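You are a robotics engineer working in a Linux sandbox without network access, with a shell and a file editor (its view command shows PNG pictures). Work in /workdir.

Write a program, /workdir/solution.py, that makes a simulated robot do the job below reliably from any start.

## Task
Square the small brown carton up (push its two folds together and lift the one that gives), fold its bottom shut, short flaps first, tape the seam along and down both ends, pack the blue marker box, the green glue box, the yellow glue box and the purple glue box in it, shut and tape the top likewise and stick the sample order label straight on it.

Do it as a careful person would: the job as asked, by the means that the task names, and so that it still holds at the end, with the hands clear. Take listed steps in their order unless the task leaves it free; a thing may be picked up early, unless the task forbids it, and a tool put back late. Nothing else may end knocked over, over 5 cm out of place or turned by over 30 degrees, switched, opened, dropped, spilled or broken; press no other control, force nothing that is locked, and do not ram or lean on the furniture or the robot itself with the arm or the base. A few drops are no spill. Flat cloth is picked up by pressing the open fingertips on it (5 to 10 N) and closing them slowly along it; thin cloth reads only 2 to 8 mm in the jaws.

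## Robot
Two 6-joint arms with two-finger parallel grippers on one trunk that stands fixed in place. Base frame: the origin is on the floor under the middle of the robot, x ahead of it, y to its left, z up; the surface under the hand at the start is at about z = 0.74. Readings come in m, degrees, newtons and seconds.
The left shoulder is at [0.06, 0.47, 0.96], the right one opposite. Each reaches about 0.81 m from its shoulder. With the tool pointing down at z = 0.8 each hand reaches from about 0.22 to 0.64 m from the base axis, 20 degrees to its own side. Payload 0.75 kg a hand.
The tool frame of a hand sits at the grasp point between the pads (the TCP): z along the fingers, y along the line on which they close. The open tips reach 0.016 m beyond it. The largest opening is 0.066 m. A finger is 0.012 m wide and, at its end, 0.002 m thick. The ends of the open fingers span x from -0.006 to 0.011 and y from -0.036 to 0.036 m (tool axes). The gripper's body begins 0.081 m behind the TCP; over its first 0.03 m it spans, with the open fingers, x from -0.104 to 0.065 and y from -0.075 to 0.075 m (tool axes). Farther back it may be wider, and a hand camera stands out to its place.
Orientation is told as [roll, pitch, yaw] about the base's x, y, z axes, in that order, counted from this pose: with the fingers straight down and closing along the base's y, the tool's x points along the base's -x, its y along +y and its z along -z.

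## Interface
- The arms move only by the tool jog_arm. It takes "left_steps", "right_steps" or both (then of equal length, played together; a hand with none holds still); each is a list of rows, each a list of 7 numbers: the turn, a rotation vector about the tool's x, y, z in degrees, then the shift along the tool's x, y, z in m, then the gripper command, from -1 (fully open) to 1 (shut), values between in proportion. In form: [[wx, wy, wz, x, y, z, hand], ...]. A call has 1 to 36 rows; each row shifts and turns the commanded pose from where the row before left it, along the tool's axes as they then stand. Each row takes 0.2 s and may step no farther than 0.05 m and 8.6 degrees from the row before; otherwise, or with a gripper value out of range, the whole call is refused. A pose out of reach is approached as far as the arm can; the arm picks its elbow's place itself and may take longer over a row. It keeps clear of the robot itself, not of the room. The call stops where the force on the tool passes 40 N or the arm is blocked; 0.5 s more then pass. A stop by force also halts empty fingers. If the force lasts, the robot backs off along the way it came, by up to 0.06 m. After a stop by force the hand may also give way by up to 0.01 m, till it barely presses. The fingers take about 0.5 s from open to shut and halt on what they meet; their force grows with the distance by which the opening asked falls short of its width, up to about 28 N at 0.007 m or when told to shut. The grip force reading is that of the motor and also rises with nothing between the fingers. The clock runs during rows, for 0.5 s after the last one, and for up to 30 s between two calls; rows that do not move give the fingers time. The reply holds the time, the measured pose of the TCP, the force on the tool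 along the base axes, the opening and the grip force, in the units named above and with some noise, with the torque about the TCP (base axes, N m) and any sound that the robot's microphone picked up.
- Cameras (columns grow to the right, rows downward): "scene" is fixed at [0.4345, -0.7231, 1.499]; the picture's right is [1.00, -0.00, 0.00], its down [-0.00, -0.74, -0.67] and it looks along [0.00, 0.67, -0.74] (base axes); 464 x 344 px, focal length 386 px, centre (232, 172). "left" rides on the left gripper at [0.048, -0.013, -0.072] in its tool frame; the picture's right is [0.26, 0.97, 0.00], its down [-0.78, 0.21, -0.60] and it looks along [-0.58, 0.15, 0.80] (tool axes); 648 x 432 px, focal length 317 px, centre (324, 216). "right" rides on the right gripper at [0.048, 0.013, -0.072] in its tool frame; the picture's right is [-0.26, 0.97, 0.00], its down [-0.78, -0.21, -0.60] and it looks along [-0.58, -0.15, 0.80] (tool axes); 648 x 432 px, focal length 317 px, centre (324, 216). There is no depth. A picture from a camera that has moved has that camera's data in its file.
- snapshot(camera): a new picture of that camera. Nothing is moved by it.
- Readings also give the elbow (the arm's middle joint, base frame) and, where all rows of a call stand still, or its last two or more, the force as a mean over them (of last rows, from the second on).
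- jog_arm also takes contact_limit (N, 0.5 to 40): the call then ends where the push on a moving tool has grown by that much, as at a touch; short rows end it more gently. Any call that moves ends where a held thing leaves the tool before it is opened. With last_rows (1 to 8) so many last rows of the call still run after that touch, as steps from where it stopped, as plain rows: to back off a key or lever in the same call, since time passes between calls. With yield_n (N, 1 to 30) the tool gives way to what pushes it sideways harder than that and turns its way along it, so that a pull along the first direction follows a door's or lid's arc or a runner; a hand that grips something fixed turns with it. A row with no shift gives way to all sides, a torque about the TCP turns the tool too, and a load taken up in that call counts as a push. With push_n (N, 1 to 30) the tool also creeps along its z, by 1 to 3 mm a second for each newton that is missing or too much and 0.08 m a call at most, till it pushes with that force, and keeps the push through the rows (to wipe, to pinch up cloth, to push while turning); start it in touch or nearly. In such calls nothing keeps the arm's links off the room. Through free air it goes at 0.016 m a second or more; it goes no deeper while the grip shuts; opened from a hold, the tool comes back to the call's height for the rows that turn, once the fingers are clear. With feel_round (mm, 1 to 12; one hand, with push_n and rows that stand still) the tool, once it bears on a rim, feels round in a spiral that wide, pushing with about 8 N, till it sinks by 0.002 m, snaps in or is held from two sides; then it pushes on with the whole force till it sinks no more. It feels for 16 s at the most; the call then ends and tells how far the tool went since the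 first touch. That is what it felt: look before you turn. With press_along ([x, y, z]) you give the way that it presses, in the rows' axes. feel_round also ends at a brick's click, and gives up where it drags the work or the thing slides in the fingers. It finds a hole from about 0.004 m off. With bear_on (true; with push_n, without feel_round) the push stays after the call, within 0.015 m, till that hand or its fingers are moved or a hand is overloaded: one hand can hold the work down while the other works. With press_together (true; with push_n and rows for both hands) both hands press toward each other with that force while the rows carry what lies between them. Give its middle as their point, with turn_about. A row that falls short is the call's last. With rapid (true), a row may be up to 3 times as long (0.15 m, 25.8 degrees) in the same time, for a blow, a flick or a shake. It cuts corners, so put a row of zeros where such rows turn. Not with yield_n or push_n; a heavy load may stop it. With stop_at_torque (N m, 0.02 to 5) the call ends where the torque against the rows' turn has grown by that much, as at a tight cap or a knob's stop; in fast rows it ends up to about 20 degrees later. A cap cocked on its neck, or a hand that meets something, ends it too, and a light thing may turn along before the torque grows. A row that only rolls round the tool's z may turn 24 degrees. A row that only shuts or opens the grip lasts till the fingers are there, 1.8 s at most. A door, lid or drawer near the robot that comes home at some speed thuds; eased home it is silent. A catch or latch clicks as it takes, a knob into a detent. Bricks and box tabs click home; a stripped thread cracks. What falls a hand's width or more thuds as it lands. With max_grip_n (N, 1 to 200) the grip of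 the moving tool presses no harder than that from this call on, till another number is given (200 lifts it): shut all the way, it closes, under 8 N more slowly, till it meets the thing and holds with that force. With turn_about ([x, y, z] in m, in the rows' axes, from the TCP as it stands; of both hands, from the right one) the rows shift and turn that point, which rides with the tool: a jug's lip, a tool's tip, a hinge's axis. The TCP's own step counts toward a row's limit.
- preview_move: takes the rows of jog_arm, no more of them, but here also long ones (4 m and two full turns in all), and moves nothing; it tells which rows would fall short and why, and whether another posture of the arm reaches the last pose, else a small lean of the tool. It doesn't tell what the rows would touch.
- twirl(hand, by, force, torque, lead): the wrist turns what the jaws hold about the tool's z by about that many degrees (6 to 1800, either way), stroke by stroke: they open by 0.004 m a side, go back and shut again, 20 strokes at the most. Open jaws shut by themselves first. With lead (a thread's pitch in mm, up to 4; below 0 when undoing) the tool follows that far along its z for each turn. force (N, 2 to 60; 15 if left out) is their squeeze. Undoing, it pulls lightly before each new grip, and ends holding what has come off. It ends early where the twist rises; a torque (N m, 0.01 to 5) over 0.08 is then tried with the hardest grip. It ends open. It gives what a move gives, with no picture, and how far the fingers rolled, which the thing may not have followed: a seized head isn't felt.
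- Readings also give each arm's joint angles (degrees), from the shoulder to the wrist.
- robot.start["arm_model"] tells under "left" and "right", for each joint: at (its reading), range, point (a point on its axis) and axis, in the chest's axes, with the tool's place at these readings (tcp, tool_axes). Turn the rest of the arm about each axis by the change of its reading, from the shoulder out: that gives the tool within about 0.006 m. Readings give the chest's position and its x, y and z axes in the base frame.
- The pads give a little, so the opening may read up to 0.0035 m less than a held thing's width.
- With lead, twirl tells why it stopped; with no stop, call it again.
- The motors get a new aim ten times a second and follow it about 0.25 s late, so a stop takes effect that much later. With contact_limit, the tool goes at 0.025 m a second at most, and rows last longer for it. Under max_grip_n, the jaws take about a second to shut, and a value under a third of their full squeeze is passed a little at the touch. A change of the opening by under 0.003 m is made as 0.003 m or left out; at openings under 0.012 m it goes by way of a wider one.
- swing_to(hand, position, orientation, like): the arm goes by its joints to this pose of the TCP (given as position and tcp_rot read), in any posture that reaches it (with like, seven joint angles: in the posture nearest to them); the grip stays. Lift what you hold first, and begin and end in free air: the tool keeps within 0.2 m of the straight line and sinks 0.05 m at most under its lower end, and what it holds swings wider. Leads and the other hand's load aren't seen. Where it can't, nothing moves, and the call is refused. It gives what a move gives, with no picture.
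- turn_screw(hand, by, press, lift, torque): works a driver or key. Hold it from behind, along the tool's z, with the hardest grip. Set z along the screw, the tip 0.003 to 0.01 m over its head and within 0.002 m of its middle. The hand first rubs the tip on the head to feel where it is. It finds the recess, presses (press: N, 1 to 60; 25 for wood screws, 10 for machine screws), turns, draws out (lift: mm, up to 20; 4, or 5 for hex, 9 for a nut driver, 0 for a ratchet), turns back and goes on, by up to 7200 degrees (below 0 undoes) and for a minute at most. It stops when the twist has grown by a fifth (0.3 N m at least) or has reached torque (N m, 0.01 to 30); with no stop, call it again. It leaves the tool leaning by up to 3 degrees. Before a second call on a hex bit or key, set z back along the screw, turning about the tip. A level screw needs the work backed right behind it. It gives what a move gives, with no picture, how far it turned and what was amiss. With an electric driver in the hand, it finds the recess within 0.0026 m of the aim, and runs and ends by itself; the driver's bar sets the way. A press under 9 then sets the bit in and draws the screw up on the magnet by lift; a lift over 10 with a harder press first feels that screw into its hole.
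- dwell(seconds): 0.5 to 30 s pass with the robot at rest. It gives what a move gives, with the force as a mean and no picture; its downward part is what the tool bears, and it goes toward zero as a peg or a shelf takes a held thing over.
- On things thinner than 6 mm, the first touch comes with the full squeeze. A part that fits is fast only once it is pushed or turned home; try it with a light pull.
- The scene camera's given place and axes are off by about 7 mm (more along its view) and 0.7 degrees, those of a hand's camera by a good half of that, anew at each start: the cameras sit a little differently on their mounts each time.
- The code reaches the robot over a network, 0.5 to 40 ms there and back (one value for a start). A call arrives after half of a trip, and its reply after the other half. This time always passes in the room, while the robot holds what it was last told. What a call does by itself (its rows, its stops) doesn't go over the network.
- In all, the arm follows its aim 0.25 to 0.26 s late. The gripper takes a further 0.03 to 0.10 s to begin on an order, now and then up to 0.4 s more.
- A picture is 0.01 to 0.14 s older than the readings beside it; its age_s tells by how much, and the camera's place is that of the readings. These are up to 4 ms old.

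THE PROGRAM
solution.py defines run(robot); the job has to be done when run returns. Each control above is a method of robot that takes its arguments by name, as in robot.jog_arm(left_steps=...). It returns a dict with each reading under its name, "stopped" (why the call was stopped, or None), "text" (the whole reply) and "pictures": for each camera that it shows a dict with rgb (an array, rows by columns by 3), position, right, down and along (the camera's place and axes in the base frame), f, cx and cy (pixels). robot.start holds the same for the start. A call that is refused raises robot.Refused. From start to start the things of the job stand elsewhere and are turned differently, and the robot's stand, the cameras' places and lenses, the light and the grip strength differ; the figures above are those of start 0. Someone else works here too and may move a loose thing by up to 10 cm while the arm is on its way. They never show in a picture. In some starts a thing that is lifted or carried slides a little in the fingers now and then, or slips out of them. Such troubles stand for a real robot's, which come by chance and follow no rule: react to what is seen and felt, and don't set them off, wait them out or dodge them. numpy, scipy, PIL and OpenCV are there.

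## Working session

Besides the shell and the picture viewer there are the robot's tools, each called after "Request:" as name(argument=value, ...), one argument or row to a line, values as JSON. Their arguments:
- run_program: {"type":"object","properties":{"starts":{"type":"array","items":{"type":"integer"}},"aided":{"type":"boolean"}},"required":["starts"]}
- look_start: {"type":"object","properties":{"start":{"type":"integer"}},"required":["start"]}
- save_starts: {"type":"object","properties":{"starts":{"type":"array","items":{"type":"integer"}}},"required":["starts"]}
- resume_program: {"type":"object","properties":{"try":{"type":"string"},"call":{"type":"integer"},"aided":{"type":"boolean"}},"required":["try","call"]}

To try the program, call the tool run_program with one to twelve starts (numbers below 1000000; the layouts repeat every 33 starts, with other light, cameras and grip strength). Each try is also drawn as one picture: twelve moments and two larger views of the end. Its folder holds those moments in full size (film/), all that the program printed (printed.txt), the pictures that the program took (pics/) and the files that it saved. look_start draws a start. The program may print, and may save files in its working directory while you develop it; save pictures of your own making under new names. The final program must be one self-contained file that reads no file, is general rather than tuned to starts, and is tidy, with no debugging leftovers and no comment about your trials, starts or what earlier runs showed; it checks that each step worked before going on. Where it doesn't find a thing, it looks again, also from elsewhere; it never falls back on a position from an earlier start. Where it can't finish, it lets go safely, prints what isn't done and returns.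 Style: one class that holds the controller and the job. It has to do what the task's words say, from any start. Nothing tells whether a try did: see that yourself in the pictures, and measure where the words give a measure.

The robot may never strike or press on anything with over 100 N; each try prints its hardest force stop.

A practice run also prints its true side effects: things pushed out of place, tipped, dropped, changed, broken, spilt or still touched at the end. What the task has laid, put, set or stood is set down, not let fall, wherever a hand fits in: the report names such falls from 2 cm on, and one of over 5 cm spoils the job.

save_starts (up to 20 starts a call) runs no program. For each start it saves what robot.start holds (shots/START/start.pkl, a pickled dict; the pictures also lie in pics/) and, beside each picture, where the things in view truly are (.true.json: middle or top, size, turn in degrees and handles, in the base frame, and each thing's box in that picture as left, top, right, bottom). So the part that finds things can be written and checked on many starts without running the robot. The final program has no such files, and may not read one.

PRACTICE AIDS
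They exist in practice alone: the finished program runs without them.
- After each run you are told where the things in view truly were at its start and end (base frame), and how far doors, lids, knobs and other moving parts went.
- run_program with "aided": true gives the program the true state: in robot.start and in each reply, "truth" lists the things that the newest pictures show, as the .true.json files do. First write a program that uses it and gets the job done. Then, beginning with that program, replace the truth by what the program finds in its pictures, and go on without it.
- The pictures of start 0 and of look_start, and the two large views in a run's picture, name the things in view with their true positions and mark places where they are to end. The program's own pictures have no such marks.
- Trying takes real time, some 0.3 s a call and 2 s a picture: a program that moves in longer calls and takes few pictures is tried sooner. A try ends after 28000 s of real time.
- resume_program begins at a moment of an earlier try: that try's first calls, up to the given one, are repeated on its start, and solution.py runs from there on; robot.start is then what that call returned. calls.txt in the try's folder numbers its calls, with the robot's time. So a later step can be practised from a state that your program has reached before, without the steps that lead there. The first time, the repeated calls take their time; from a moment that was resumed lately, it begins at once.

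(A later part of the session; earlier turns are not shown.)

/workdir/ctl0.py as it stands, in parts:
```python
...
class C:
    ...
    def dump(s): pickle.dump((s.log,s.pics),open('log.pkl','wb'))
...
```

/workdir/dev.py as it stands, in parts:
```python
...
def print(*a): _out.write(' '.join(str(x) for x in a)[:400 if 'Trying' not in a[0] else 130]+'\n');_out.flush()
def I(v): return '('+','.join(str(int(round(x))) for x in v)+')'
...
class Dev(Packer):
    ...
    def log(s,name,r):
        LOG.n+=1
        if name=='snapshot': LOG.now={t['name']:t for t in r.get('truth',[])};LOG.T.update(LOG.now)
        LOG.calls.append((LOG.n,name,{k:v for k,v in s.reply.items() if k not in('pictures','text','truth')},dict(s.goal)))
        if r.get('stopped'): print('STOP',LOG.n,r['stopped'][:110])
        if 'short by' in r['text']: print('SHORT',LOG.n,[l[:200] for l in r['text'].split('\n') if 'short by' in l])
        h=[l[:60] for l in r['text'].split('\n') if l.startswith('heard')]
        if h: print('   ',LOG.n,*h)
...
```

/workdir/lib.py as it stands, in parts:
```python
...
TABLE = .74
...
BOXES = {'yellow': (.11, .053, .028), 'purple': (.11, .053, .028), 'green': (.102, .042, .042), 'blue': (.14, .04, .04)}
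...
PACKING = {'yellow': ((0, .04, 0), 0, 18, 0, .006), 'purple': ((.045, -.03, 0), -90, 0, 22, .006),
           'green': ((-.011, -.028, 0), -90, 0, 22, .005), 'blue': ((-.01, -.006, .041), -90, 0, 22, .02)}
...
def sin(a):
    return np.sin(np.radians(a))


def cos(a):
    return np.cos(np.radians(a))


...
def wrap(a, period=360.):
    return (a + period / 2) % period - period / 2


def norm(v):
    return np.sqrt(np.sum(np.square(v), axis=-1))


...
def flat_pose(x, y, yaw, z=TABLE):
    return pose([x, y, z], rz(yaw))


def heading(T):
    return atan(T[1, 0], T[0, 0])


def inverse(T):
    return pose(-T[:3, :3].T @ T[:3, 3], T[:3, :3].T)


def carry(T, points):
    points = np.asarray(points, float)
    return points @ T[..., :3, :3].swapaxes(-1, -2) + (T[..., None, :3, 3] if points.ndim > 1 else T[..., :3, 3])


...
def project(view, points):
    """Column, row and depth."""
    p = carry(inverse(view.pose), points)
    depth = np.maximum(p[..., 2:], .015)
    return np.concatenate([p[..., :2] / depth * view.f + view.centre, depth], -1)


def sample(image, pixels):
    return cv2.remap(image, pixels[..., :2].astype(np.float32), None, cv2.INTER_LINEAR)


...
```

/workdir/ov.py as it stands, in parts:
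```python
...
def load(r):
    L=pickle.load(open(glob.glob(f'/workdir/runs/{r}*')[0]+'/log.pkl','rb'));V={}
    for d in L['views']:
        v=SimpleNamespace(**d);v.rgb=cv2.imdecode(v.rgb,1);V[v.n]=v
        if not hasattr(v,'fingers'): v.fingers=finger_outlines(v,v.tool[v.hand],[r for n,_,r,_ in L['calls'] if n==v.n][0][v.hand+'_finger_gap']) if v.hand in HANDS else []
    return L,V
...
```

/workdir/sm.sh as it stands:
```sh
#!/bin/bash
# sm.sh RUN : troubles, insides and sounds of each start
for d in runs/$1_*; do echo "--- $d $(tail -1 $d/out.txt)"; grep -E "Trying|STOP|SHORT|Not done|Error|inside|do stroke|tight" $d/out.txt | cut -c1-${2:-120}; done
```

Request:
run_program(
  starts=[219,222,223,224,226,227,228],
  aided=true,
)

```text
start 219: the program ran to its end; ended at 1015 s after 550 calls; force stops 0; side effects: none; picture: runs/120_start219/film.png
truly, at the start (base frame, m): blue marker box middle [0.554, 0.145, 0.76], turned -157.0 degrees; small brown carton inside top [0.335, -0.025, 0.828], turned -90.0 degrees; green glue box middle [0.468, 0.357, 0.761], turned 169.0 degrees; yellow glue box middle [0.288, 0.213, 0.754], turned 124.0 degrees; purple glue box middle [0.284, 0.333, 0.754], turned 168.0 degrees; sample order label middle [0.475, -0.41, 0.815], turned -90.0 degrees; small brown carton left bottom flap middle [0.29, 0.01, 0.749], turned to 0.0 degrees (shut 90.0, open 0.0); small brown carton front bottom flap middle [0.286, -0.025, 0.742], turned to 0.0 degrees (shut 90.0, open 0.0); small brown carton left wall middle [0.38, 0.01, 0.749], turned to 2.0 degrees (shut 90.0, open 0.0); small brown carton back bottom flap middle [0.286, -0.195, 0.752], turned to 0.0 degrees (shut 90.0, open 0.0); small brown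 carton back wall middle [0.38, -0.195, 0.752], turned to 178.0 degrees (shut 90.0, open 0.0); small brown carton left top flap middle [0.47, 0.01, 0.749], turned to 0.0 degrees (shut 90.0, open 0.0); small brown carton front top flap middle [0.474, -0.025, 0.742], turned to 0.0 degrees (shut 90.0, open 0.0); small brown carton back top flap middle [0.474, -0.195, 0.752], turned to 0.0 degrees (shut 90.0, open 0.0)
truly, at the end (base frame, m): small brown carton middle [0.359, -0.135, 0.792], turned 159.0 degrees; sample order label middle [0.372, -0.092, 0.845], turned -111.0 degrees; label feeder middle [0.501, -0.41, 0.777], turned -90.0 degrees; blue tape gun middle [0.425, -0.548, 0.769], turned 1.0 degrees; small brown carton front top flap middle [0.375, -0.095, 0.843], turned to 90.7 degrees (shut 90.0, open 0.0)
truly, parts that move: small brown carton left bottom flap turns from 90 (shut) to 0 (open) degrees: 0 at the start, 0 to 172 on the way, 89.9 at the end; small brown carton front bottom flap turns from 90 (shut) to 0 (open) degrees: 0 at the start, -1 to 90.7 on the way, 90.2 at the end; small brown carton left wall turns from 90 (shut) to 0 (open) degrees: 2 at the start, 2 to 135 on the way, 88.4 at the end; small brown carton back bottom flap turns from 90 (shut) to 0 (open) degrees: 0 at the start, -0.8 to 90.7 on the way, 90.2 at the end; small brown carton back wall turns from 90 (shut) to 0 (open) degrees: 178 at the start, 45 to 178 on the way, 91.6 at the end; small brown carton left top flap turns from 90 (shut) to 0 (open) degrees: 0 at the start, -38.6 to 172 on the way, 103.7 at the end; small brown carton front top flap turns from 90 (shut) to 0 (open) degrees: 0 at the start, -40.8 to 90.7 on the way, 90.7 at the end; small brown carton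 back top flap turns from 90 (shut) to 0 (open) degrees: 0 at the start, -44.1 to 90.7 on the way, 90.6 at the end

start 222: the program ran to its end; ended at 1074 s after 583 calls; force stops 0; side effects: none; picture: runs/120_start222/film.png
truly, at the start (base frame, m): small brown carton middle [0.359, -0.008, 0.742], turned -78.0 degrees; blue marker box middle [0.407, 0.415, 0.76], turned 31.0 degrees; small brown carton inside top [0.315, -0.017, 0.828], turned -78.0 degrees; green glue box middle [0.604, 0.195, 0.761], turned -88.0 degrees; yellow glue box middle [0.338, 0.205, 0.754], turned -96.0 degrees; purple glue box middle [0.241, 0.26, 0.754], turned -118.0 degrees; sample order label middle [0.505, -0.338, 0.815], turned -79.0 degrees; small brown carton back wall middle [0.393, -0.174, 0.752], turned to 178.0 degrees (shut 90.0, open 0.0); small brown carton back bottom flap middle [0.301, -0.193, 0.752], turned to 0.0 degrees (shut 90.0, open 0.0); small brown carton front bottom flap middle [0.267, -0.027, 0.742], turned to 0.0 degrees (shut 90.0, open 0.0); small brown carton left wall middle [0.351, 0.027, 0.749], turned to 2.0 degrees (shut 90.0, open 0.0); small brown carton left bottom flap middle [0.263, 0.008, 0.749], turned to 0.0 degrees (shut 90.0, open 0.0); small brown carton back top flap middle [0.485, -0.155, 0.752], turned to 0.0 degrees (shut 90.0, open 0.0); small brown carton front top flap middle [0.45, 0.012, 0.742], turned to 0.0 degrees (shut 90.0, open 0.0); small brown carton left top flap middle [0.439, 0.045, 0.749], turned to 0.0 degrees (shut 90.0, open 0.0); label feeder middle [0.53, -0.333, 0.777], turned -79.0 degrees
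truly, at the end (base frame, m): small brown carton middle [0.356, -0.135, 0.792], turned 159.0 degrees; sample order label middle [0.372, -0.092, 0.844], turned -110.0 degrees; blue tape gun middle [0.402, -0.525, 0.769], turned 26.0 degrees; label feeder middle [0.53, -0.333, 0.777], turned -79.0 degrees; small brown carton front top flap middle [0.372, -0.095, 0.842], turned to 90.8 degrees (shut 90.0, open 0.0)
truly, parts that move: small brown carton back wall turns from 90 (shut) to 0 (open) degrees: 178 at the start, 47.7 to 178 on the way, 91.1 at the end; small brown carton back bottom flap turns from 90 (shut) to 0 (open) degrees: 0 at the start, 0 to 90.8 on the way, 90.3 at the end; small brown carton front bottom flap turns from 90 (shut) to 0 (open) degrees: 0 at the start, 0 to 90.9 on the way, 90.2 at the end; small brown carton left wall turns from 90 (shut) to 0 (open) degrees: 2 at the start, 2 to 132.3 on the way, 88.9 at the end; small brown carton left bottom flap turns from 90 (shut) to 0 (open) degrees: 0 at the start, -0.1 to 172 on the way, 90 at the end; small brown carton back top flap turns from 90 (shut) to 0 (open) degrees: 0 at the start, -41.8 to 90.8 on the way, 90.7 at the end; small brown carton front top flap turns from 90 (shut) to 0 (open) degrees: 0 at the start, -40.3 to 90.8 on the way, 90.8 at the end; small brown carton left top flap turns from 90 (shut) to 0 (open) degrees: 0 at the start, -39.9 to 172 on the way, 103.6 at the end

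start 223: the program ran to its end; ended at 1014 s after 551 calls; force stops 0; side effects: none; picture: runs/120_start223/film.png
truly, at the start (base frame, m): small brown carton middle [0.326, -0.019, 0.742], turned -84.0 degrees; blue marker box middle [0.556, 0.132, 0.76], turned -2.0 degrees; small brown carton inside top [0.282, -0.024, 0.828], turned -84.0 degrees; green glue box middle [0.567, 0.332, 0.761], turned -139.0 degrees; yellow glue box middle [0.416, 0.232, 0.754], turned -90.0 degrees; purple glue box middle [0.374, 0.362, 0.754], turned -50.0 degrees; sample order label middle [0.542, -0.38, 0.815], turned -114.0 degrees; small brown carton left wall middle [0.322, 0.016, 0.749], turned to 2.0 degrees (shut 90.0, open 0.0); small brown carton back wall middle [0.344, -0.188, 0.752], turned to 178.0 degrees (shut 90.0, open 0.0); small brown carton front top flap middle [0.42, -0.009, 0.742], turned to 0.0 degrees (shut 90.0, open 0.0); small brown carton front bottom flap middle [0.233, -0.029, 0.742], turned to 0.0 degrees (shut 90.0, open 0.0); small brown carton left top flap middle [0.412, 0.025, 0.749], turned to 0.0 degrees (shut 90.0, open 0.0); small brown carton left bottom flap middle [0.233, 0.006, 0.749], turned to 0.0 degrees (shut 90.0, open 0.0); small brown carton back top flap middle [0.438, -0.178, 0.752], turned to 0.0 degrees (shut 90.0, open 0.0); small brown carton back bottom flap middle [0.251, -0.198, 0.752], turned to 0.0 degrees (shut 90.0, open 0.0); label feeder middle [0.566, -0.391, 0.777], turned -114.0 degrees
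truly, at the end (base frame, m): small brown carton middle [0.352, -0.142, 0.792], turned 159.0 degrees; sample order label middle [0.367, -0.098, 0.845], turned -110.0 degrees; label feeder middle [0.566, -0.391, 0.777], turned -114.0 degrees; small brown carton front top flap middle [0.367, -0.102, 0.843], turned to 90.6 degrees (shut 90.0, open 0.0); blue tape gun middle [0.461, -0.577, 0.769], turned 6.0 degrees; small brown carton left top flap middle [0.454, -0.09, 0.829], turned to 103.6 degrees (shut 90.0, open 0.0)
truly, parts that move: small brown carton left wall turns from 90 (shut) to 0 (open) degrees: 2 at the start, 2 to 134.3 on the way, 87.8 at the end; small brown carton back wall turns from 90 (shut) to 0 (open) degrees: 178 at the start, 45.7 to 178 on the way, 92.2 at the end; small brown carton front top flap turns from 90 (shut) to 0 (open) degrees: 0 at the start, -40.7 to 90.6 on the way, 90.6 at the end; small brown carton front bottom flap turns from 90 (shut) to 0 (open) degrees: 0 at the start, 0 to 90.6 on the way, 90.2 at the end; small brown carton left top flap turns from 90 (shut) to 0 (open) degrees: 0 at the start, -41.9 to 172 on the way, 103.6 at the end; small brown carton left bottom flap turns from 90 (shut) to 0 (open) degrees: 0 at the start, -0.7 to 172 on the way, 89.9 at the end; small brown carton back top flap turns from 90 (shut) to 0 (open) degrees: 0 at the start, -40.6 to 90.6 on the way, 90.5 at the end; small brown carton back bottom flap turns from 90 (shut) to 0 (open) degrees: 0 at the start, 0 to 90.6 on the way, 90.2 at the end

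start 224: the program ran to its end; ended at 1161 s after 597 calls; force stops 0; side effects: none; picture: runs/120_start224/film.png
truly, at the start (base frame, m): small brown carton middle [0.478, -0.049, 0.742], turned -84.0 degrees; blue marker box middle [0.68, 0.209, 0.76], turned -24.0 degrees; small brown carton inside top [0.433, -0.054, 0.828], turned -84.0 degrees; green glue box middle [0.718, 0.332, 0.761], turned 36.0 degrees; yellow glue box middle [0.544, 0.165, 0.754], turned -94.0 degrees; purple glue box middle [0.562, 0.355, 0.754], turned -4.0 degrees; sample order label middle [0.636, -0.387, 0.815], turned -79.0 degrees; small brown carton back bottom flap middle [0.402, -0.228, 0.752], turned to 0.0 degrees (shut 90.0, open 0.0); small brown carton front bottom flap middle [0.385, -0.059, 0.742], turned to 0.0 degrees (shut 90.0, open 0.0); small brown carton back wall middle [0.496, -0.218, 0.752], turned to 178.0 degrees (shut 90.0, open 0.0); small brown carton left bottom flap middle [0.385, -0.024, 0.749], turned to 0.0 degrees (shut 90.0, open 0.0); small brown carton left wall middle [0.474, -0.014, 0.749], turned to 2.0 degrees (shut 90.0, open 0.0); small brown carton back top flap middle [0.589, -0.209, 0.752], turned to 0.0 degrees (shut 90.0, open 0.0); small brown carton front top flap middle [0.571, -0.04, 0.742], turned to 0.0 degrees (shut 90.0, open 0.0); small brown carton left top flap middle [0.564, -0.005, 0.749], turned to 0.0 degrees (shut 90.0, open 0.0); label feeder middle [0.661, -0.383, 0.777], turned -79.0 degrees
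truly, at the end (base frame, m): small brown carton middle [0.356, -0.133, 0.792], turned 159.0 degrees; sample order label middle [0.371, -0.091, 0.845], turned -110.0 degrees; small brown carton front top flap middle [0.372, -0.093, 0.843], turned to 90.6 degrees (shut 90.0, open 0.0); blue tape gun middle [0.543, -0.53, 0.769], turned 1.0 degrees
truly, parts that move: small brown carton back bottom flap turns from 90 (shut) to 0 (open) degrees: 0 at the start, -0.3 to 90.6 on the way, 90.1 at the end; small brown carton front bottom flap turns from 90 (shut) to 0 (open) degrees: 0 at the start, -0.8 to 90.7 on the way, 90.2 at the end; small brown carton back wall turns from 90 (shut) to 0 (open) degrees: 178 at the start, 45 to 178 on the way, 92.2 at the end; small brown carton left bottom flap turns from 90 (shut) to 0 (open) degrees: 0 at the start, 0 to 172 on the way, 89.9 at the end; small brown carton left wall turns from 90 (shut) to 0 (open) degrees: 2 at the start, 2 to 135 on the way, 87.8 at the end; small brown carton back top flap turns from 90 (shut) to 0 (open) degrees: 0 at the start, -40.8 to 90.6 on the way, 90.5 at the end; small brown carton front top flap turns from 90 (shut) to 0 (open) degrees: 0 at the start, -41 to 90.6 on the way, 90.6 at the end; small brown carton left top flap turns from 90 (shut) to 0 (open) degrees: 0 at the start, -43.4 to 172 on the way, 103.9 at the end

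start 226: the program ran to its end; ended at 1097 s after 568 calls; force stops 0; side effects: none; picture: runs/120_start226/film.png
truly, at the start (base frame, m): small brown carton middle [0.355, 0.025, 0.742], turned -85.0 degrees; blue marker box middle [0.601, 0.271, 0.76], turned 49.0 degrees; small brown carton inside top [0.31, 0.022, 0.828], turned -85.0 degrees; green glue box middle [0.583, 0.125, 0.761], turned -91.0 degrees; yellow glue box middle [0.412, 0.271, 0.754], turned 19.0 degrees; purple glue box middle [0.479, 0.426, 0.754], turned -122.0 degrees; sample order label middle [0.373, -0.329, 0.815], turned -104.0 degrees; small brown carton back wall middle [0.368, -0.144, 0.752], turned to 178.0 degrees (shut 90.0, open 0.0); small brown carton left wall middle [0.352, 0.06, 0.749], turned to 2.0 degrees (shut 90.0, open 0.0); small brown carton back bottom flap middle [0.275, -0.151, 0.752], turned to 0.0 degrees (shut 90.0, open 0.0); small brown carton front bottom flap middle [0.261, 0.018, 0.742], turned to 0.0 degrees (shut 90.0, open 0.0); small brown carton left bottom flap middle [0.262, 0.053, 0.749], turned to 0.0 degrees (shut 90.0, open 0.0); small brown carton back top flap middle [0.462, -0.137, 0.752], turned to 0.0 degrees (shut 90.0, open 0.0); small brown carton front top flap middle [0.448, 0.033, 0.742], turned to 0.0 degrees (shut 90.0, open 0.0); small brown carton left top flap middle [0.442, 0.068, 0.749], turned to 0.0 degrees (shut 90.0, open 0.0); label feeder middle [0.399, -0.335, 0.777], turned -104.0 degrees
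truly, at the end (base frame, m): small brown carton middle [0.366, -0.05, 0.792], turned 150.0 degrees; blue marker box middle [0.427, 0.011, 0.795], turned -118.0 degrees; small brown carton inside top [0.41, 0.025, 0.748], turned 150.0 degrees; green glue box middle [0.376, 0.011, 0.767], turned -118.0 degrees; yellow glue box middle [0.436, 0.077, 0.761], turned -30.0 degrees; sample order label middle [0.373, -0.329, 0.815], turned -104.0 degrees; label feeder middle [0.399, -0.335, 0.777], turned -104.0 degrees; small brown carton back top flap middle [0.456, 0.116, 0.884], turned to -20.9 degrees (shut 90.0, open 0.0); blue tape gun middle [0.409, -0.535, 0.769], turned 9.0 degrees; small brown carton front top flap middle [0.359, -0.062, 0.884], turned to -18.8 degrees (shut 90.0, open 0.0)
truly, parts that move: small brown carton back wall turns from 90 (shut) to 0 (open) degrees: 178 at the start, 47.6 to 178 on the way, 92 at the end; small brown carton left wall turns from 90 (shut) to 0 (open) degrees: 2 at the start, 2 to 132.4 on the way, 88 at the end; small brown carton back bottom flap turns from 90 (shut) to 0 (open) degrees: 0 at the start, 0 to 90.6 on the way, 90.1 at the end; small brown carton front bottom flap turns from 90 (shut) to 0 (open) degrees: 0 at the start, 0 to 90.7 on the way, 90.1 at the end; small brown carton left bottom flap turns from 90 (shut) to 0 (open) degrees: 0 at the start, -0.4 to 172 on the way, 89.7 at the end; small brown carton back top flap turns from 90 (shut) to 0 (open) degrees: 0 at the start, -42.1 to 2 on the way, -20.9 at the end; small brown carton front top flap turns from 90 (shut) to 0 (open) degrees: 0 at the start, -38.5 to 3.2 on the way, -18.8 at the end; small brown carton left top flap turns from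 90 (shut) to 0 (open) degrees: 0 at the start, -38.6 to 137.3 on the way, 78.9 at the end

start 227: the program ran to its end; ended at 1182 s after 623 calls; force stops 0; side effects: none; picture: runs/120_start227/film.png
truly, at the start (base frame, m): small brown carton middle [0.332, 0.063, 0.742], turned -96.0 degrees; blue marker box middle [0.45, 0.273, 0.76], turned -3.0 degrees; small brown carton inside top [0.287, 0.068, 0.828], turned -96.0 degrees; green glue box middle [0.478, 0.408, 0.761], turned -78.0 degrees; yellow glue box middle [0.25, 0.265, 0.754], turned -106.0 degrees; purple glue box middle [0.356, 0.404, 0.754], turned 13.0 degrees; sample order label middle [0.505, -0.288, 0.815], turned -80.0 degrees; small brown carton back wall middle [0.315, -0.106, 0.752], turned to 178.0 degrees (shut 90.0, open 0.0); small brown carton front top flap middle [0.425, 0.054, 0.742], turned to 0.0 degrees (shut 90.0, open 0.0); small brown carton left wall middle [0.335, 0.098, 0.749], turned to 2.0 degrees (shut 90.0, open 0.0); small brown carton back top flap middle [0.408, -0.115, 0.752], turned to 0.0 degrees (shut 90.0, open 0.0); small brown carton left top flap middle [0.425, 0.089, 0.749], turned to 0.0 degrees (shut 90.0, open 0.0); small brown carton back bottom flap middle [0.221, -0.096, 0.752], turned to 0.0 degrees (shut 90.0, open 0.0); small brown carton left bottom flap middle [0.246, 0.108, 0.749], turned to 0.0 degrees (shut 90.0, open 0.0); leaflet middle [0.691, 0.072, 0.873], turned -89.0 degrees; label feeder middle [0.53, -0.284, 0.777], turned -80.0 degrees
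truly, at the end (base frame, m): small brown carton middle [0.356, -0.136, 0.792], turned 159.0 degrees; sample order label middle [0.369, -0.091, 0.845], turned -110.0 degrees; blue tape gun middle [0.481, -0.431, 0.769], turned -2.0 degrees; label feeder middle [0.53, -0.284, 0.777], turned -80.0 degrees; small brown carton front top flap middle [0.372, -0.095, 0.843], turned to 90.6 degrees (shut 90.0, open 0.0)
truly, parts that move: small brown carton back wall turns from 90 (shut) to 0 (open) degrees: 178 at the start, 47.6 to 178 on the way, 92.2 at the end; small brown carton front top flap turns from 90 (shut) to 0 (open) degrees: 0 at the start, -37.8 to 90.6 on the way, 90.6 at the end; small brown carton left wall turns from 90 (shut) to 0 (open) degrees: 2 at the start, 2 to 132.4 on the way, 87.8 at the end; small brown carton back top flap turns from 90 (shut) to 0 (open) degrees: 0 at the start, -45.6 to 90.6 on the way, 90.5 at the end; small brown carton left top flap turns from 90 (shut) to 0 (open) degrees: 0 at the start, -38.7 to 172 on the way, 103.6 at the end; small brown carton back bottom flap turns from 90 (shut) to 0 (open) degrees: 0 at the start, 0 to 90.6 on the way, 90.2 at the end; small brown carton left bottom flap turns from 90 (shut) to 0 (open) degrees: 0 at the start, -0.8 to 167.1 on the way, 89.9 at the end; small brown carton right top flap turns from 90 (shut) to 0 (open) degrees: -0 at the start, -38.2 to 172 on the way, 103.6 at the end

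start 228: the program ran to its end; ended at 996 s after 553 calls; force stops 0; side effects: none; picture: runs/120_start228/film.png
truly, at the start (base frame, m): small brown carton middle [0.43, 0.025, 0.742], turned -90.0 degrees; blue marker box middle [0.511, 0.429, 0.76], turned -160.0 degrees; small brown carton inside top [0.385, 0.025, 0.828], turned -90.0 degrees; green glue box middle [0.297, 0.273, 0.761], turned 68.0 degrees; yellow glue box middle [0.438, 0.219, 0.754], turned 126.0 degrees; purple glue box middle [0.323, 0.394, 0.754], turned -31.0 degrees; sample order label middle [0.525, -0.36, 0.815], turned -90.0 degrees; small brown carton back bottom flap middle [0.336, -0.145, 0.752], turned to 0.0 degrees (shut 90.0, open 0.0); small brown carton front bottom flap middle [0.336, 0.025, 0.742], turned to 0.0 degrees (shut 90.0, open 0.0); small brown carton left bottom flap middle [0.34, 0.06, 0.749], turned to 0.0 degrees (shut 90.0, open 0.0); small brown carton back wall middle [0.43, -0.145, 0.752], turned to 178.0 degrees (shut 90.0, open 0.0); small brown carton left wall middle [0.43, 0.06, 0.749], turned to 2.0 degrees (shut 90.0, open 0.0); small brown carton back top flap middle [0.524, -0.145, 0.752], turned to 0.0 degrees (shut 90.0, open 0.0); small brown carton front top flap middle [0.524, 0.025, 0.742], turned to 0.0 degrees (shut 90.0, open 0.0); small brown carton left top flap middle [0.52, 0.06, 0.749], turned to 0.0 degrees (shut 90.0, open 0.0); label feeder middle [0.551, -0.36, 0.777], turned -90.0 degrees
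truly, at the end (base frame, m): small brown carton middle [0.36, -0.14, 0.792], turned 160.0 degrees; sample order label middle [0.375, -0.096, 0.845], turned -110.0 degrees; blue tape gun middle [0.45, -0.495, 0.769], turned 9.0 degrees; label feeder middle [0.551, -0.36, 0.777], turned -90.0 degrees; small brown carton front top flap middle [0.375, -0.099, 0.843], turned to 90.6 degrees (shut 90.0, open 0.0)
truly, parts that move: small brown carton back bottom flap turns from 90 (shut) to 0 (open) degrees: 0 at the start, 0 to 90.7 on the way, 90.2 at the end; small brown carton front bottom flap turns from 90 (shut) to 0 (open) degrees: 0 at the start, -0.3 to 90.6 on the way, 90 at the end; small brown carton left bottom flap turns from 90 (shut) to 0 (open) degrees: 0 at the start, -0.1 to 165.1 on the way, 89.9 at the end; small brown carton back wall turns from 90 (shut) to 0 (open) degrees: 178 at the start, 46.9 to 178 on the way, 92.2 at the end; small brown carton left wall turns from 90 (shut) to 0 (open) degrees: 2 at the start, 2 to 133.1 on the way, 87.8 at the end; small brown carton back top flap turns from 90 (shut) to 0 (open) degrees: 0 at the start, -45.1 to 90.6 on the way, 90.5 at the end; small brown carton front top flap turns from 90 (shut) to 0 (open) degrees: 0 at the start, -37.7 to 90.6 on the way, 90.6 at the end; small brown carton left top flap turns from 90 (shut) to 0 (open) degrees: 0 at the start, -40.4 to 172 on the way, 103.6 at the end
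```

```bash
cd /workdir; ./sm.sh 120 | grep -vE "inside|do stroke .20|tight"; awk '/== 10/{p=1} p' runs/120_start226/out.txt | cut -c1-150 | grep -v conf | head -70
```

```text
--- runs/120_start219 time 1015.1 calls 550
--- runs/120_start222 time 1073.7 calls 583
--- runs/120_start223 time 1014.0 calls 551
--- runs/120_start224 time 1161.1 calls 597
Trying to make room: the blue is not where it was
SHORT 554 ["right hand out of reach, approached as far as the arm can: row 13 (row 13: the arm can't take that pose from
--- runs/120_start226 time 1096.9 calls 568
Trying to make room: the blue is not where it was
Trying to pack the blue box: the blue is not where it was
Trying to fold the short top flaps: something is in the way of a short flap
Trying to fold the short top flaps: something is in the way of a short flap
Trying to fold the short top flaps: something is in the way of a short flap
Trying to fold the short top flaps: something is in the way of a short flap
Trying to fold the short top flaps: something is in the way of a short flap
Trying to fold the short top flaps: something is in the way of a short flap
Not done: fold the short top flaps; fold the long top flaps; tape the top; put the gun back; stick the label on; rub the
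--- runs/120_start227 time 1182.2 calls 623
STOP 62 stopped in row 4 (left hand): the held thing left the tool; the commanded pose is now the measured one
Trying to make room: stopped in row 4 (left hand): the held thing left the tool; the commanded pose is now the measured 
Trying to pack the green box: the green is not where it was
Trying to pack the green box: the fingers do not get behind the box
--- runs/120_start228 time 996.5 calls 553
== 10 pack the yellow box n293 t570
  do pick [0, 0, 0] [0]
  inspect 303 (-4,0,2,0,-2,0) 0.99 140 
  do lower [0, 0] [0]
  inspect 306 (0,0,1,0,2,0) 0.84 95 
  inside y=32,23 y(0,45,25,0,0)
  do nudge [20, 180] [0]
  inside y=-9,25 y(-11,47,24,-4,1)
  do nudge [12, 180] [0]
  inside y=1,28 y(0,51,23,-2,0)
[333] end B(342,-50,792) y153 t90 BB90 BT-21 FT-19 LT-19 LW88 RB91 RT-19 
== 11 pack the purple box n333 t653
  do pick [0, 22, 0] [0]
  inspect 342 (-4,0,4,0,-1,0) 0.75 85 
  do lower [6, 0] [0]
  inspect 345 (0,0,-1,0,0,0) 0.99 78 
  inside p=42,-79 y(-1,53,21,-1,0) p(38,-27,35,-88,15)
[356] end B(344,-56,792) y153 t90 BB90 BT-21 FT-19 LT-19 LW88 RB90 RT-19 
== 12 pack the green box n356 t694
  do pick [0, 22, 0] [0]
  inspect 365 (-4,0,4,0,-1,0) 0.99 112 
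  do lower [0, 0] [0]
  inspect 368 (0,0,1,0,0,0) 0.98 80 
  inside p=44,-77 y(0,54,21,0,0) p(41,-27,35,-89,15) g(-15,-29,27,-90,5)
  do nudge [20, 180] [0]
  inside p=22,-77 y(-1,53,21,0,0) p(19,-28,35,-89,15) g(-29,-29,28,-89,0)
  inside g=-30,-76 y(-1,53,21,0,0) p(19,-28,35,-89,15) g(-29,-29,28,-89,0)
  do nudge [12, 180] [0]
  inside g=-18,-74 y(-1,53,21,0,0) p(30,-28,35,-90,15) g(-19,-30,27,-90,6)
[394] end B(351,-63,792) y153 t90 BB90 BT-21 FT-19 LT-19 LW88 RB90 RT-19 
== 13 pack the blue box n394 t776
  do pick [0, 22, 0] [0]
Trying to pack the blue box: the blue is not where it was
  see 411 blue  (643,325,50) moved(0,2,0) err(-3,5,0) 0.95 102
  do pick [0, 22, 0] [0]
  inspect 422 (0,0,-1,0,1,0) 0.65 81 
  do lower [0, 0] [0]
  inspect 425 (-1,0,-1,0,-2,0) 0.92 86 
  inside b=-24,-70 y(-1,53,21,0,0) p(31,-28,35,-90,15) g(-20,-29,27,-89,6) b(-17,-5,75,-90,24)
  do nudge [12, 180] [0]
  inside b=-11,-72 y(-1,53,21,0,0) p(36,-27,36,86,15) g(-20,-29,27,-89,6) b(-6,-5,75,-89,34)
[444] end B(351,-63,792) y153 t90 BB90 BT-21 FT-19 LT-19 LW88 RB90 RT-19 
== 14 fold the short top flaps n444 t861
  do action [0, 18] [0, 0]
Trying to fold the short top flaps: something is in the way of a short flap
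  see 464 carton  (392,18,-27,91,-19,100,-21,100) moved(8,0,-1) err(-1,3,0) 0.97 384
  do action [0, 18] [0, 0]
Trying to fold the short top flaps: something is in the way of a short flap
  see 485 carton  (400,17,-28,91,-19,100,-21,100) moved(7,-1,-1) err(0,2,0) 0.97 373
  do action [0, 22] [0, 0]
Trying to fold the short top flaps: something is in the way of a short flap
  see 506 carton  (402,17,-29,91,-19,99,-20,100) moved(3,0,-1) err(-1,2,0) 0.98 388
  do action [0, 22] [0, 0]
Trying to fold the short top flaps: something is in the way of a short flap
  see 527 carton  (409,19,-30,91,-19,99,-21,100) moved(6,2,-1) err(0,2,0) 0.98 382
  do action [10, 18] [0, 0]
Trying to fold the short top flaps: something is in the way of a short flap
  see 548 carton  (400,28,-30,91,-19,100,-20,100) moved(-9,9,0) err(-1,2,0) 0.98 335
  do action [10, 18] [0, 0]
Trying to fold the short top flaps: something is in the way of a short flap
[566] end B(366,-50,792) y150 t90 BT-21 FT-19 LB90 LT79 LW88 RB90 RT106 
Not done: fold the short top flaps; fold the long top flaps; tape the top; put the gun back; stick the label on; rub the label down; take the hands aw
time 1096.9 calls 568
```

```bash
cd /workdir && cat > t_in2.py <<'E'
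"""collect the pictures of the carton's inside with the truth"""
import lib,pickle,glob,sys,re
from lib import *
D=[]
for f in sorted(glob.glob('runs/1[0-9][0-9]_*/log.pkl')):
    L=pickle.load(open(f,'rb'))
    V=[v for v in L['views'] if isinstance(v,dict) and 10<=v['step']<=13 and isinstance(v['held'],dict) and v['hand']=='left' and not v['held']['left'] and v['pose'][2,3]>1.12 and abs(v['pose'][1,3]-v['place']['carton'][1])<.08]
    for v in V:
        T=v['truth'];B={b:t for b in BOXES for k,t in T.items() if k.startswith(b) and 'box' in k and norm(np.array(t['centre'][:2])-v['place']['carton'][:2])<.13}
        P={k[19:]:t for k,t in T.items() if k.startswith('small brown carton')}
        if not B: continue
        D.append(dict(run=f[5:17],view=v,boxes=B,parts=P))
pickle.dump(D,open('inside.pkl','wb'));print(len(D))
E
python3 t_in2.py; cat > t_in3.py <<'E'
import lib,pickle
from lib import *
D=pickle.load(open('inside.pkl','rb'));I=[]
seen=set()
for d in D:
    v=SimpleNamespace(**d['view'])
    if v.step!=10 or d['run'] in seen: continue
    seen.add(d['run']);v.rgb=cv2.imdecode(v.rgb,1);T=flat_pose(*v.place['carton'][:3],TABLE+.036)
    g=np.stack(np.meshgrid(np.arange(-.13,.13,.002),np.arange(-.09,.09,.002),indexing='xy'),-1);P=carry(T,np.dstack([g,0*g[...,0]]))
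    im=np.clip(sample(v.rgb,project(v,P))/v.white,0,255).astype('uint8')[...,::-1].copy();cv2.putText(im,d['run'][-3:],(2,12),0,.4,(255,255,255));I.append(im)
I+=[I[0]*0]*(-len(I)%8);cv2.imwrite('v/a.png',np.vstack([np.hstack(I[k:k+8]) for k in range(0,len(I),8)]))
E
python3 t_in3.py
```

```text
251
```

View /workdir/v/a.png

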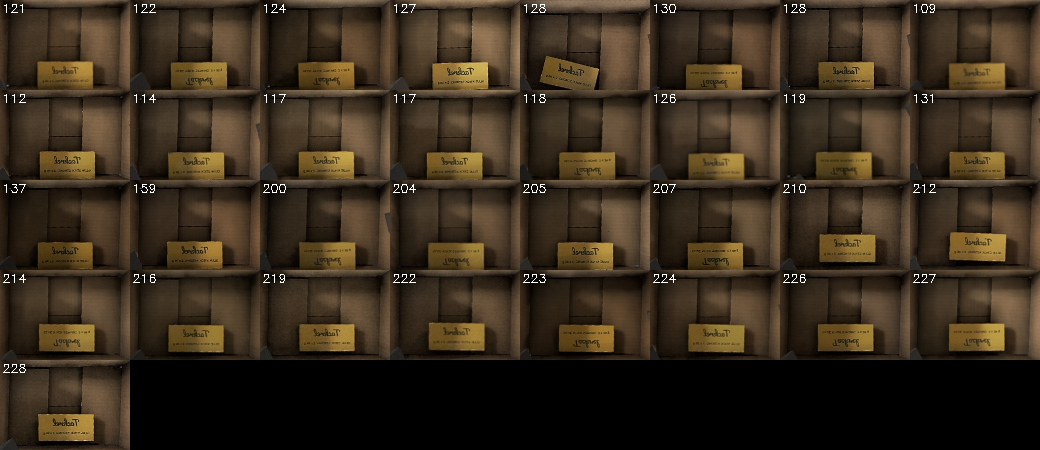

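```bash
cd /workdir && cat > t_in3.py <<'E'
import lib,pickle
from lib import *
np.set_printoptions(precision=2,suppress=True)
D=pickle.load(open('inside.pkl','rb'));S={b:[] for b in [*BOXES,'card']}
def rect(v,z):
    T=flat_pose(*v.place['carton'][:3],z)
    g=np.stack(np.meshgrid(np.arange(-.118,.119,.002),np.arange(-.082,.083,.002),indexing='ij'),-1);P=carry(T,np.dstack([g,0*g[...,0]]))
    rgb=np.log(sample(cv2.GaussianBlur(v.rgb,(0,0),1),project(v,P))+8.)
    c=rgb[...,::2]-rgb[...,1:2];return P,c-np.median(c.reshape(-1,2),axis=0)
for d in D:
    v=SimpleNamespace(**d['view']);v.rgb=cv2.imdecode(v.rgb,1)
    for b,t in d['boxes'].items():
        if 'blue' in d['boxes'] and b!='blue': continue
        P,c=rect(v,t['centre'][2]+BOXES[b][2]/2);q=carry(inverse(flat_pose(*t['centre'][:2],t['yaw'])),P)
        m=(np.abs(q[...,0])<BOXES[b][0]/2-.008)&(np.abs(q[...,1])<BOXES[b][1]/2-.008)
        if m.sum()>50: S[b].append(np.r_[np.median(c[m],axis=0),np.percentile(c[m][:,1],[20,80])])
        if len(d['boxes'])==1:
            m=(np.abs(q[...,0])>BOXES[b][0]/2+.015)|(np.abs(q[...,1])>BOXES[b][1]/2+.015);S['card'].append(np.percentile(c[m],[3,97],axis=0).T.ravel())
for b in S: print(b,len(S[b]));print(np.percentile(S[b],[0,10,50,90,100],axis=0).T)
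E
python3 t_in3.py
```

```text
yellow 206
[[-0.04  0.    0.01  0.03  0.04]
 [-0.45 -0.42 -0.37 -0.27 -0.22]
 [-0.51 -0.48 -0.45 -0.4  -0.3 ]
 [-0.39 -0.34 -0.28 -0.18 -0.12]]
purple 153
[[0.03 0.08 0.1  0.12 0.13]
 [0.54 0.59 0.61 0.64 0.65]
 [0.37 0.38 0.41 0.44 0.47]
 [0.64 0.68 0.7  0.72 0.74]]
green 121
[[-0.69 -0.66 -0.55 -0.48 -0.45]
 [ 0.01  0.02  0.04  0.07  0.08]
 [-0.02 -0.01  0.    0.01  0.03]
 [ 0.08  0.1   0.12  0.14  0.16]]
blue 45
[[-0.68 -0.64 -0.53 -0.43 -0.28]
 [ 0.42  0.57  0.63  0.7   0.72]
 [ 0.33  0.35  0.38  0.41  0.44]
 [ 0.62  0.72  0.75  0.76  0.8 ]]
card 53
[[-0.1  -0.08 -0.06 -0.04 -0.04]
 [ 0.03  0.03  0.04  0.05  0.07]
 [-0.09 -0.07 -0.05 -0.04 -0.03]
 [ 0.06  0.07  0.09  0.13  0.19]]
```

```bash
cd /workdir && cat > t_in4.py <<'E'
import lib,pickle
from lib import *
np.set_printoptions(precision=1,suppress=True,linewidth=150)
D=pickle.load(open('inside.pkl','rb'));S={b:[] for b in BOXES}
TINTS={'brown':(0,0),'yellow':(0,-.35),'purple':(.1,.55),'green':(-.5,.05),'blue':(-.5,.6)}
def packed(view,T,name):
    cells=np.stack(np.meshgrid(np.arange(-.118,.119,.002),np.arange(-.086,.087,.002),[0],indexing='ij'),-1)[:,:,0]
    rgb=np.log(sample(cv2.GaussianBlur(view.rgb,(0,0),1),project(view,carry(T,cells)))+8.)
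    tint=rgb[...,::2]-rgb[...,1:2]
    tint-=np.median(tint,axis=(0,1))
    seen=np.uint8(norm(tint[...,None,:]-list(TINTS.values())).argmin(-1)==list(TINTS).index(name))
    seen=cv2.morphologyEx(cv2.medianBlur(seen,3),cv2.MORPH_CLOSE,np.ones((7,7)))
    _,labels,stats,_=cv2.connectedComponentsWithStats(seen)
    return cells[labels==1+stats[1:,4].argmax()]
for d in D:
    v=SimpleNamespace(**d['view']);v.rgb=cv2.imdecode(v.rgb,1)
    for b,t in d['boxes'].items():
        if 'blue' in d['boxes'] and b!='blue' or b=='yellow' and len(d['boxes'])>1: continue
        T=flat_pose(*v.place['carton'][:3],TABLE+.008+PACKING[b][0][2]+BOXES[b][2]+.005*(b=='yellow'))
        c=packed(v,T,b);tr=carry(inverse(T),t['centre']);yaw=wrap(t['yaw']-heading(T)-PACKING[b][1],180)
        edge=tr[1]-BOXES[b][1]/2*cos(yaw)-BOXES[b][0]/2*abs(sin(yaw))
        S[b].append([len(c)*4/(BOXES[b][0]*BOXES[b][1]*1e4),(np.percentile(c[:,0],[5,95]).mean()-tr[0])*1e3,(np.percentile(c[:,1],2)-edge)*1e3,t['tilt']])
        if abs(S[b][-1][1])>5 or b=='yellow' and abs(S[b][-1][2])>4: print(d['run'],v.n,b,np.array(S[b][-1]),tr*1e3)
for b in S: print(b,len(S[b]));print(np.percentile(S[b],[0,10,50,90,100],axis=0).T[:3 if b=='yellow' else 2])
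E
python3 t_in4.py
```

```text
101_start124 295 yellow [112.3   4.8   6.6   1. ] [ -2.8  53.4 -12. ]
101_start124 354 purple [103.    7.1 -19.9   0. ] [ 25.9 -37.1 -15. ]
101_start124 356 purple [102.8   7.1 -19.9   0. ] [ 25.9 -37.1 -15. ]
106_start128 316 yellow [97.6 -0.7  5.8  7. ] [-33.3  59.2 -16. ]
106_start128 351 yellow [99.6 -0.4  6.4  5. ] [-30.6  55.7 -18. ]
106_start128 366 yellow [99.  -1.1  5.2  5. ] [-30.9  55.4 -19. ]
106_start128 382 yellow [100.7  -1.4   6.    4. ] [-30.6  55.2 -19. ]
110_start112 308 yellow [110.5   9.6   2.1   1. ] [ -5.6  56.7 -17. ]
110_start112 331 purple [112.2   7.5 -23.6   0. ] [ 36.5 -32.6 -15. ]
110_start112 377 purple [108.1   8.2 -23.5   0. ] [ 38.8 -32.7 -15. ]
110_start112 377 green [115.6   9.7 -27.6   0. ] [-20.7 -32.2 -25. ]
110_start112 384 purple [101.5  10.4 -23.    0. ] [ 18.6 -34.1 -15. ]
110_start112 384 green [111.5   8.3 -30.    0. ] [-29.3 -32.7 -25. ]
110_start112 386 purple [104.1  10.6 -26.    0. ] [ 25.4 -30.4 -15. ]
110_start112 386 green [108.8   8.5 -24.3   0. ] [-22.5 -29.7 -25. ]
110_start112 409 blue [104.3   8.2 -42.    0. ] [-19.2 -12.5 -23. ]
110_start114 310 yellow [110.    1.9  -4.7   3. ] [  0.1  63.8 -11. ]
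110_start117 330 yellow [113.    6.8   1.2   1. ] [ -5.8  55.5 -17. ]
112_start117 323 yellow [110.7   7.1   1.2   3. ] [ -9.1  57.3 -14. ]
112_start117 347 purple [111.8   6.3 -21.5   1. ] [ 38.7 -34.4 -13. ]
112_start117 403 purple [108.7   6.9 -23.    1. ] [ 44.1 -34.  -14. ]
112_start117 403 green [114.5   6.1 -20.9   0. ] [-17.1 -31.  -25. ]
112_start117 409 purple [109.8   7.2 -23.2   0. ] [ 41.8 -33.6 -14. ]
112_start117 409 green [114.3   6.4 -20.8   0. ] [-19.4 -30.9 -25. ]
112_start117 415 purple [110.2   6.9 -23.    0. ] [ 46.1 -33.7 -15. ]
112_start117 415 green [114.8   6.1 -20.6   0. ] [-15.1 -31.1 -25. ]
112_start117 421 purple [109.5   6.9 -23.    0. ] [ 46.1 -33.7 -15. ]
112_start117 421 green [114.6   7.1 -20.6   0. ] [-15.1 -31.1 -25. ]
112_start117 443 blue [110.6   6.2 -43.    0. ] [-16.2 -12.7 -23. ]
112_start126 317 yellow [107.3   8.6  -6.8   1. ] [ -6.6  67.6 -16. ]
112_start126 341 purple [114.7   6.1 -31.8   1. ] [ 41.9 -24.6 -13. ]
112_start126 363 purple [113.4   6.1 -33.1   1. ] [ 42.9 -23.2 -14. ]
112_start126 363 green [116.9   6.9 -30.7   0. ] [-17.9 -23.2 -25. ]
112_start126 371 purple [103.3   9.9 -33.4   0. ] [ 21.1 -23.2 -15. ]
112_start126 371 green [112.    6.3 -30.1   0. ] [-26.3 -24.1 -25. ]
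112_start126 373 purple [104.5  10.2 -34.9   0. ] [ 24.8 -21.5 -15. ]
112_start126 373 green [112.1   6.6 -29.6   0. ] [-22.6 -22.5 -25. ]
112_start126 395 blue [107.1   6.4 -48.9   0. ] [ -9.4  -3.6 -23. ]
112_start126 402 blue [108.9   6.5 -48.4   0. ] [-23.5  -4.7 -23. ]
113_start117 424 purple [109.7   6.9 -23.    0. ] [ 46.1 -33.7 -15. ]
113_start117 424 green [113.3   6.1 -20.6   0. ] [-15.1 -31.1 -25. ]
113_start117 433 purple [101.5   8.1 -22.9   0. ] [ 22.9 -33.8 -15. ]
113_start117 433 green [108.    5.9 -22.9   0. ] [-24.9 -31.4 -25. ]
113_start117 440 purple [101.6   8.8 -22.5   0. ] [ 24.2 -34.3 -15. ]
113_start117 440 green [107.8   5.7 -22.9   0. ] [-22.7 -31.4 -25. ]
113_start117 453 purple [101.8   8.8 -22.5   0. ] [ 24.2 -34.3 -15. ]
113_start117 474 blue [106.7   5.8 -42.1   0. ] [-14.8 -11.  -23. ]
113_start117 477 blue [106.4   5.8 -42.1   0. ] [-14.8 -11.  -23. ]
113_start117 484 blue [104.5   5.9 -42.5   0. ] [-13.9 -10.5 -23. ]
113_start117 493 blue [106.7   5.2 -42.6   0. ] [-16.2 -10.5 -23. ]
113_start117 500 blue [108.1   5.2 -42.6   0. ] [-16.2 -10.5 -23. ]
113_start117 507 blue [107.1   5.2 -42.6   0. ] [-16.2 -10.5 -23. ]
114_start131 372 purple [106.3   7.6 -29.8   0. ] [ 20.4 -27.4 -15. ]
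114_start131 372 green [109.6   5.2 -23.1   0. ] [-27.2 -31.5 -25. ]
114_start131 379 purple [103.9   7.2 -31.    0. ] [ 21.8 -26.3 -15. ]
114_start131 399 purple [103.7   7.1 -27.3   0. ] [ 30.9 -28.  -15. ]
114_start131 406 purple [ 99.6   7.3 -24.3   0. ] [ 21.7 -25.2 -15. ]
114_start131 413 purple [102.6   7.  -29.9   0. ] [ 25.  -26.7 -15. ]
114_start131 429 purple [103.1   5.9 -27.1   0. ] [ 29.1 -28.7 -15. ]
114_start131 431 purple [ 98.3   6.6 -20.6   0. ] [ 30.4 -27.1 -15. ]
114_start159 327 yellow [111.9   7.5  -6.    0. ] [ -8.5  62.9 -15. ]
114_start159 349 purple [112.    5.4 -30.5   1. ] [ 38.6 -25.7 -14. ]
114_start159 374 purple [108.7   5.4 -32.7   0. ] [ 41.6 -24.7 -14. ]
114_start159 374 green [110.6   5.6 -29.3   0. ] [-15.6 -22.8 -25. ]
114_start159 382 purple [101.1   7.1 -31.3   0. ] [ 21.9 -25.7 -15. ]
114_start159 382 green [109.6   6.3 -30.2   0. ] [-26.3 -24.4 -25. ]
114_start159 389 purple [102.1   9.  -32.2   0. ] [ 22.  -24.6 -15. ]
114_start159 407 purple [103.1   9.  -30.7   0. ] [ 28. -25. -15.]
114_start159 407 green [106.1   6.  -29.4   0. ] [-19.  -23.9 -25. ]
114_start159 409 purple [101.6   8.5 -30.2   0. ] [ 24.5 -25.2 -15. ]
114_start159 409 green [108.2   6.5 -28.8   0. ] [-22.5 -24.3 -25. ]
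114_start159 431 blue [105.9   5.7 -49.5   0. ] [-12.6  -3.  -23. ]
118_start200 327 yellow [112.7   1.7  -7.2   3. ] [ 2.3 66.  -9. ]
118_start204 311 yellow [107.   -7.3   1.3   0. ] [  8.3  60.1 -15. ]
118_start204 334 purple [113.8  -7.1 -26.    1. ] [ 53.1 -29.7 -13. ]
118_start204 356 purple [111.7  -6.3 -26.3   1. ] [ 59.3 -30.2 -13. ]
118_start204 356 green [112.9  -6.5 -25.7   0. ] [ -5.5 -27.2 -25. ]
118_start204 363 purple [103.3  -5.9 -25.    0. ] [ 36.9 -31.4 -14. ]
118_start204 363 green [108.   -6.6 -24.1   0. ] [-11.4 -26.  -25. ]
118_start204 365 purple [104.3  -5.5 -27.    0. ] [ 39.5 -30.1 -14. ]
118_start204 365 green [110.3  -7.1 -26.7   0. ] [ -8.9 -25.9 -25. ]
118_start204 405 blue [105.6  -7.6 -42.7   0. ] [ -1.4  -9.4 -23. ]
119_start212 323 yellow [111.4  -2.2  -4.    4. ] [ 12.2  63.  -11. ]
119_start214 308 yellow [112.3   6.5   4.8   0. ] [ -4.5  38.  -15. ]
119_start214 315 yellow [110.1   7.4   4.3   0. ] [ -3.6  54.5 -15. ]
119_start214 340 purple [114.3   6.4 -21.9   1. ] [ 39.6 -34.2 -14. ]
119_start214 362 purple [110.3   7.3 -22.    0. ] [ 39.7 -34.1 -15. ]
119_start214 362 green [112.2   7.1 -19.4   0. ] [-18.1 -35.1 -25. ]
119_start214 370 purple [103.3   8.3 -23.    0. ] [ 22.7 -34.1 -15. ]
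119_start214 370 green [110.2   7.2 -19.5   0. ] [-25.2 -35.2 -25. ]
119_start214 372 purple [103.9   9.  -23.4   0. ] [ 26.  -33.8 -15. ]
119_start214 372 green [107.7   7.9 -19.3   0. ] [-21.9 -35.4 -25. ]
119_start214 395 blue [107.1   6.5 -43.4   0. ] [-16.5 -19.8 -23. ]
119_start216 345 yellow [110.9   6.8   3.1   0. ] [ -5.8  42.  -18. ]
119_start216 352 yellow [109.2   6.4   1.4   0. ] [ -2.4  57.5 -19. ]
119_start216 376 purple [112.3   5.7 -23.4   0. ] [ 40.3 -33.8 -15. ]
119_start216 399 purple [111.    7.  -24.2   0. ] [ 42.  -32.8 -15. ]
119_start216 399 green [113.4   6.4 -22.6   0. ] [-17.4 -30.1 -25. ]
119_start216 407 purple [103.    8.2 -24.4   0. ] [ 22.8 -32.5 -15. ]
119_start216 407 green [107.7   6.1 -21.3   0. ] [-25.1 -31.1 -25. ]
119_start216 414 purple [104.    9.2 -25.9   0. ] [ 23.8 -31.1 -15. ]
119_start216 414 green [110.6   5.6 -21.2   0. ] [-23.6 -29.3 -25. ]
119_start216 416 purple [103.7   8.  -25.2   0. ] [ 29.  -30.9 -15. ]
119_start216 416 green [108.9   6.4 -21.7   0. ] [-18.4 -29.9 -25. ]
119_start216 440 blue [106.4   5.7 -40.1   0. ] [-16.7 -13.4 -23. ]
120_start222 325 yellow [118.6   0.5  -5.2   0. ] [  1.5  43.7 -14. ]
120_start223 301 yellow [109.8   4.3   6.5   1. ] [ -2.3  38.5 -18. ]
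120_start223 308 yellow [112.7   3.9   4.8   0. ] [ -0.9  53.3 -19. ]
120_start223 368 green [112.5   6.5 -18.6   5. ] [-17.5 -35.1 -23. ]
120_start223 376 purple [102.2   6.9 -20.9   6. ] [ 24.1 -35.3 -15. ]
120_start223 376 green [111.9   6.6 -20.4   6. ] [-24.6 -35.4 -23. ]
120_start223 378 purple [100.4   6.5 -22.2   6. ] [ 26.6 -33.7 -15. ]
120_start223 378 green [110.3   6.1 -18.    6. ] [-22.1 -33.5 -23. ]
120_start226 436 blue [107.   -7.7 -42.4  24. ] [-14.3  -6.4 -14. ]
yellow 53
[[ 97.6 101.  110.5 115.7 118.6]
 [ -7.3  -2.2   0.1   6.8   9.6]
 [ -7.2  -4.    1.2   5.1   6.6]]
purple 153
[[ 96.9 101.6 104.8 113.4 115.9]
 [ -7.1  -1.6   1.2   7.9  10.6]]
green 121
[[102.5 107.8 110.7 115.5 121.8]
 [ -7.1  -3.5  -0.2   6.4   9.7]]
blue 45
[[102.8 104.4 106.7 113.8 127.9]
 [ -7.7  -3.4   0.2   6.1   8.2]]
```

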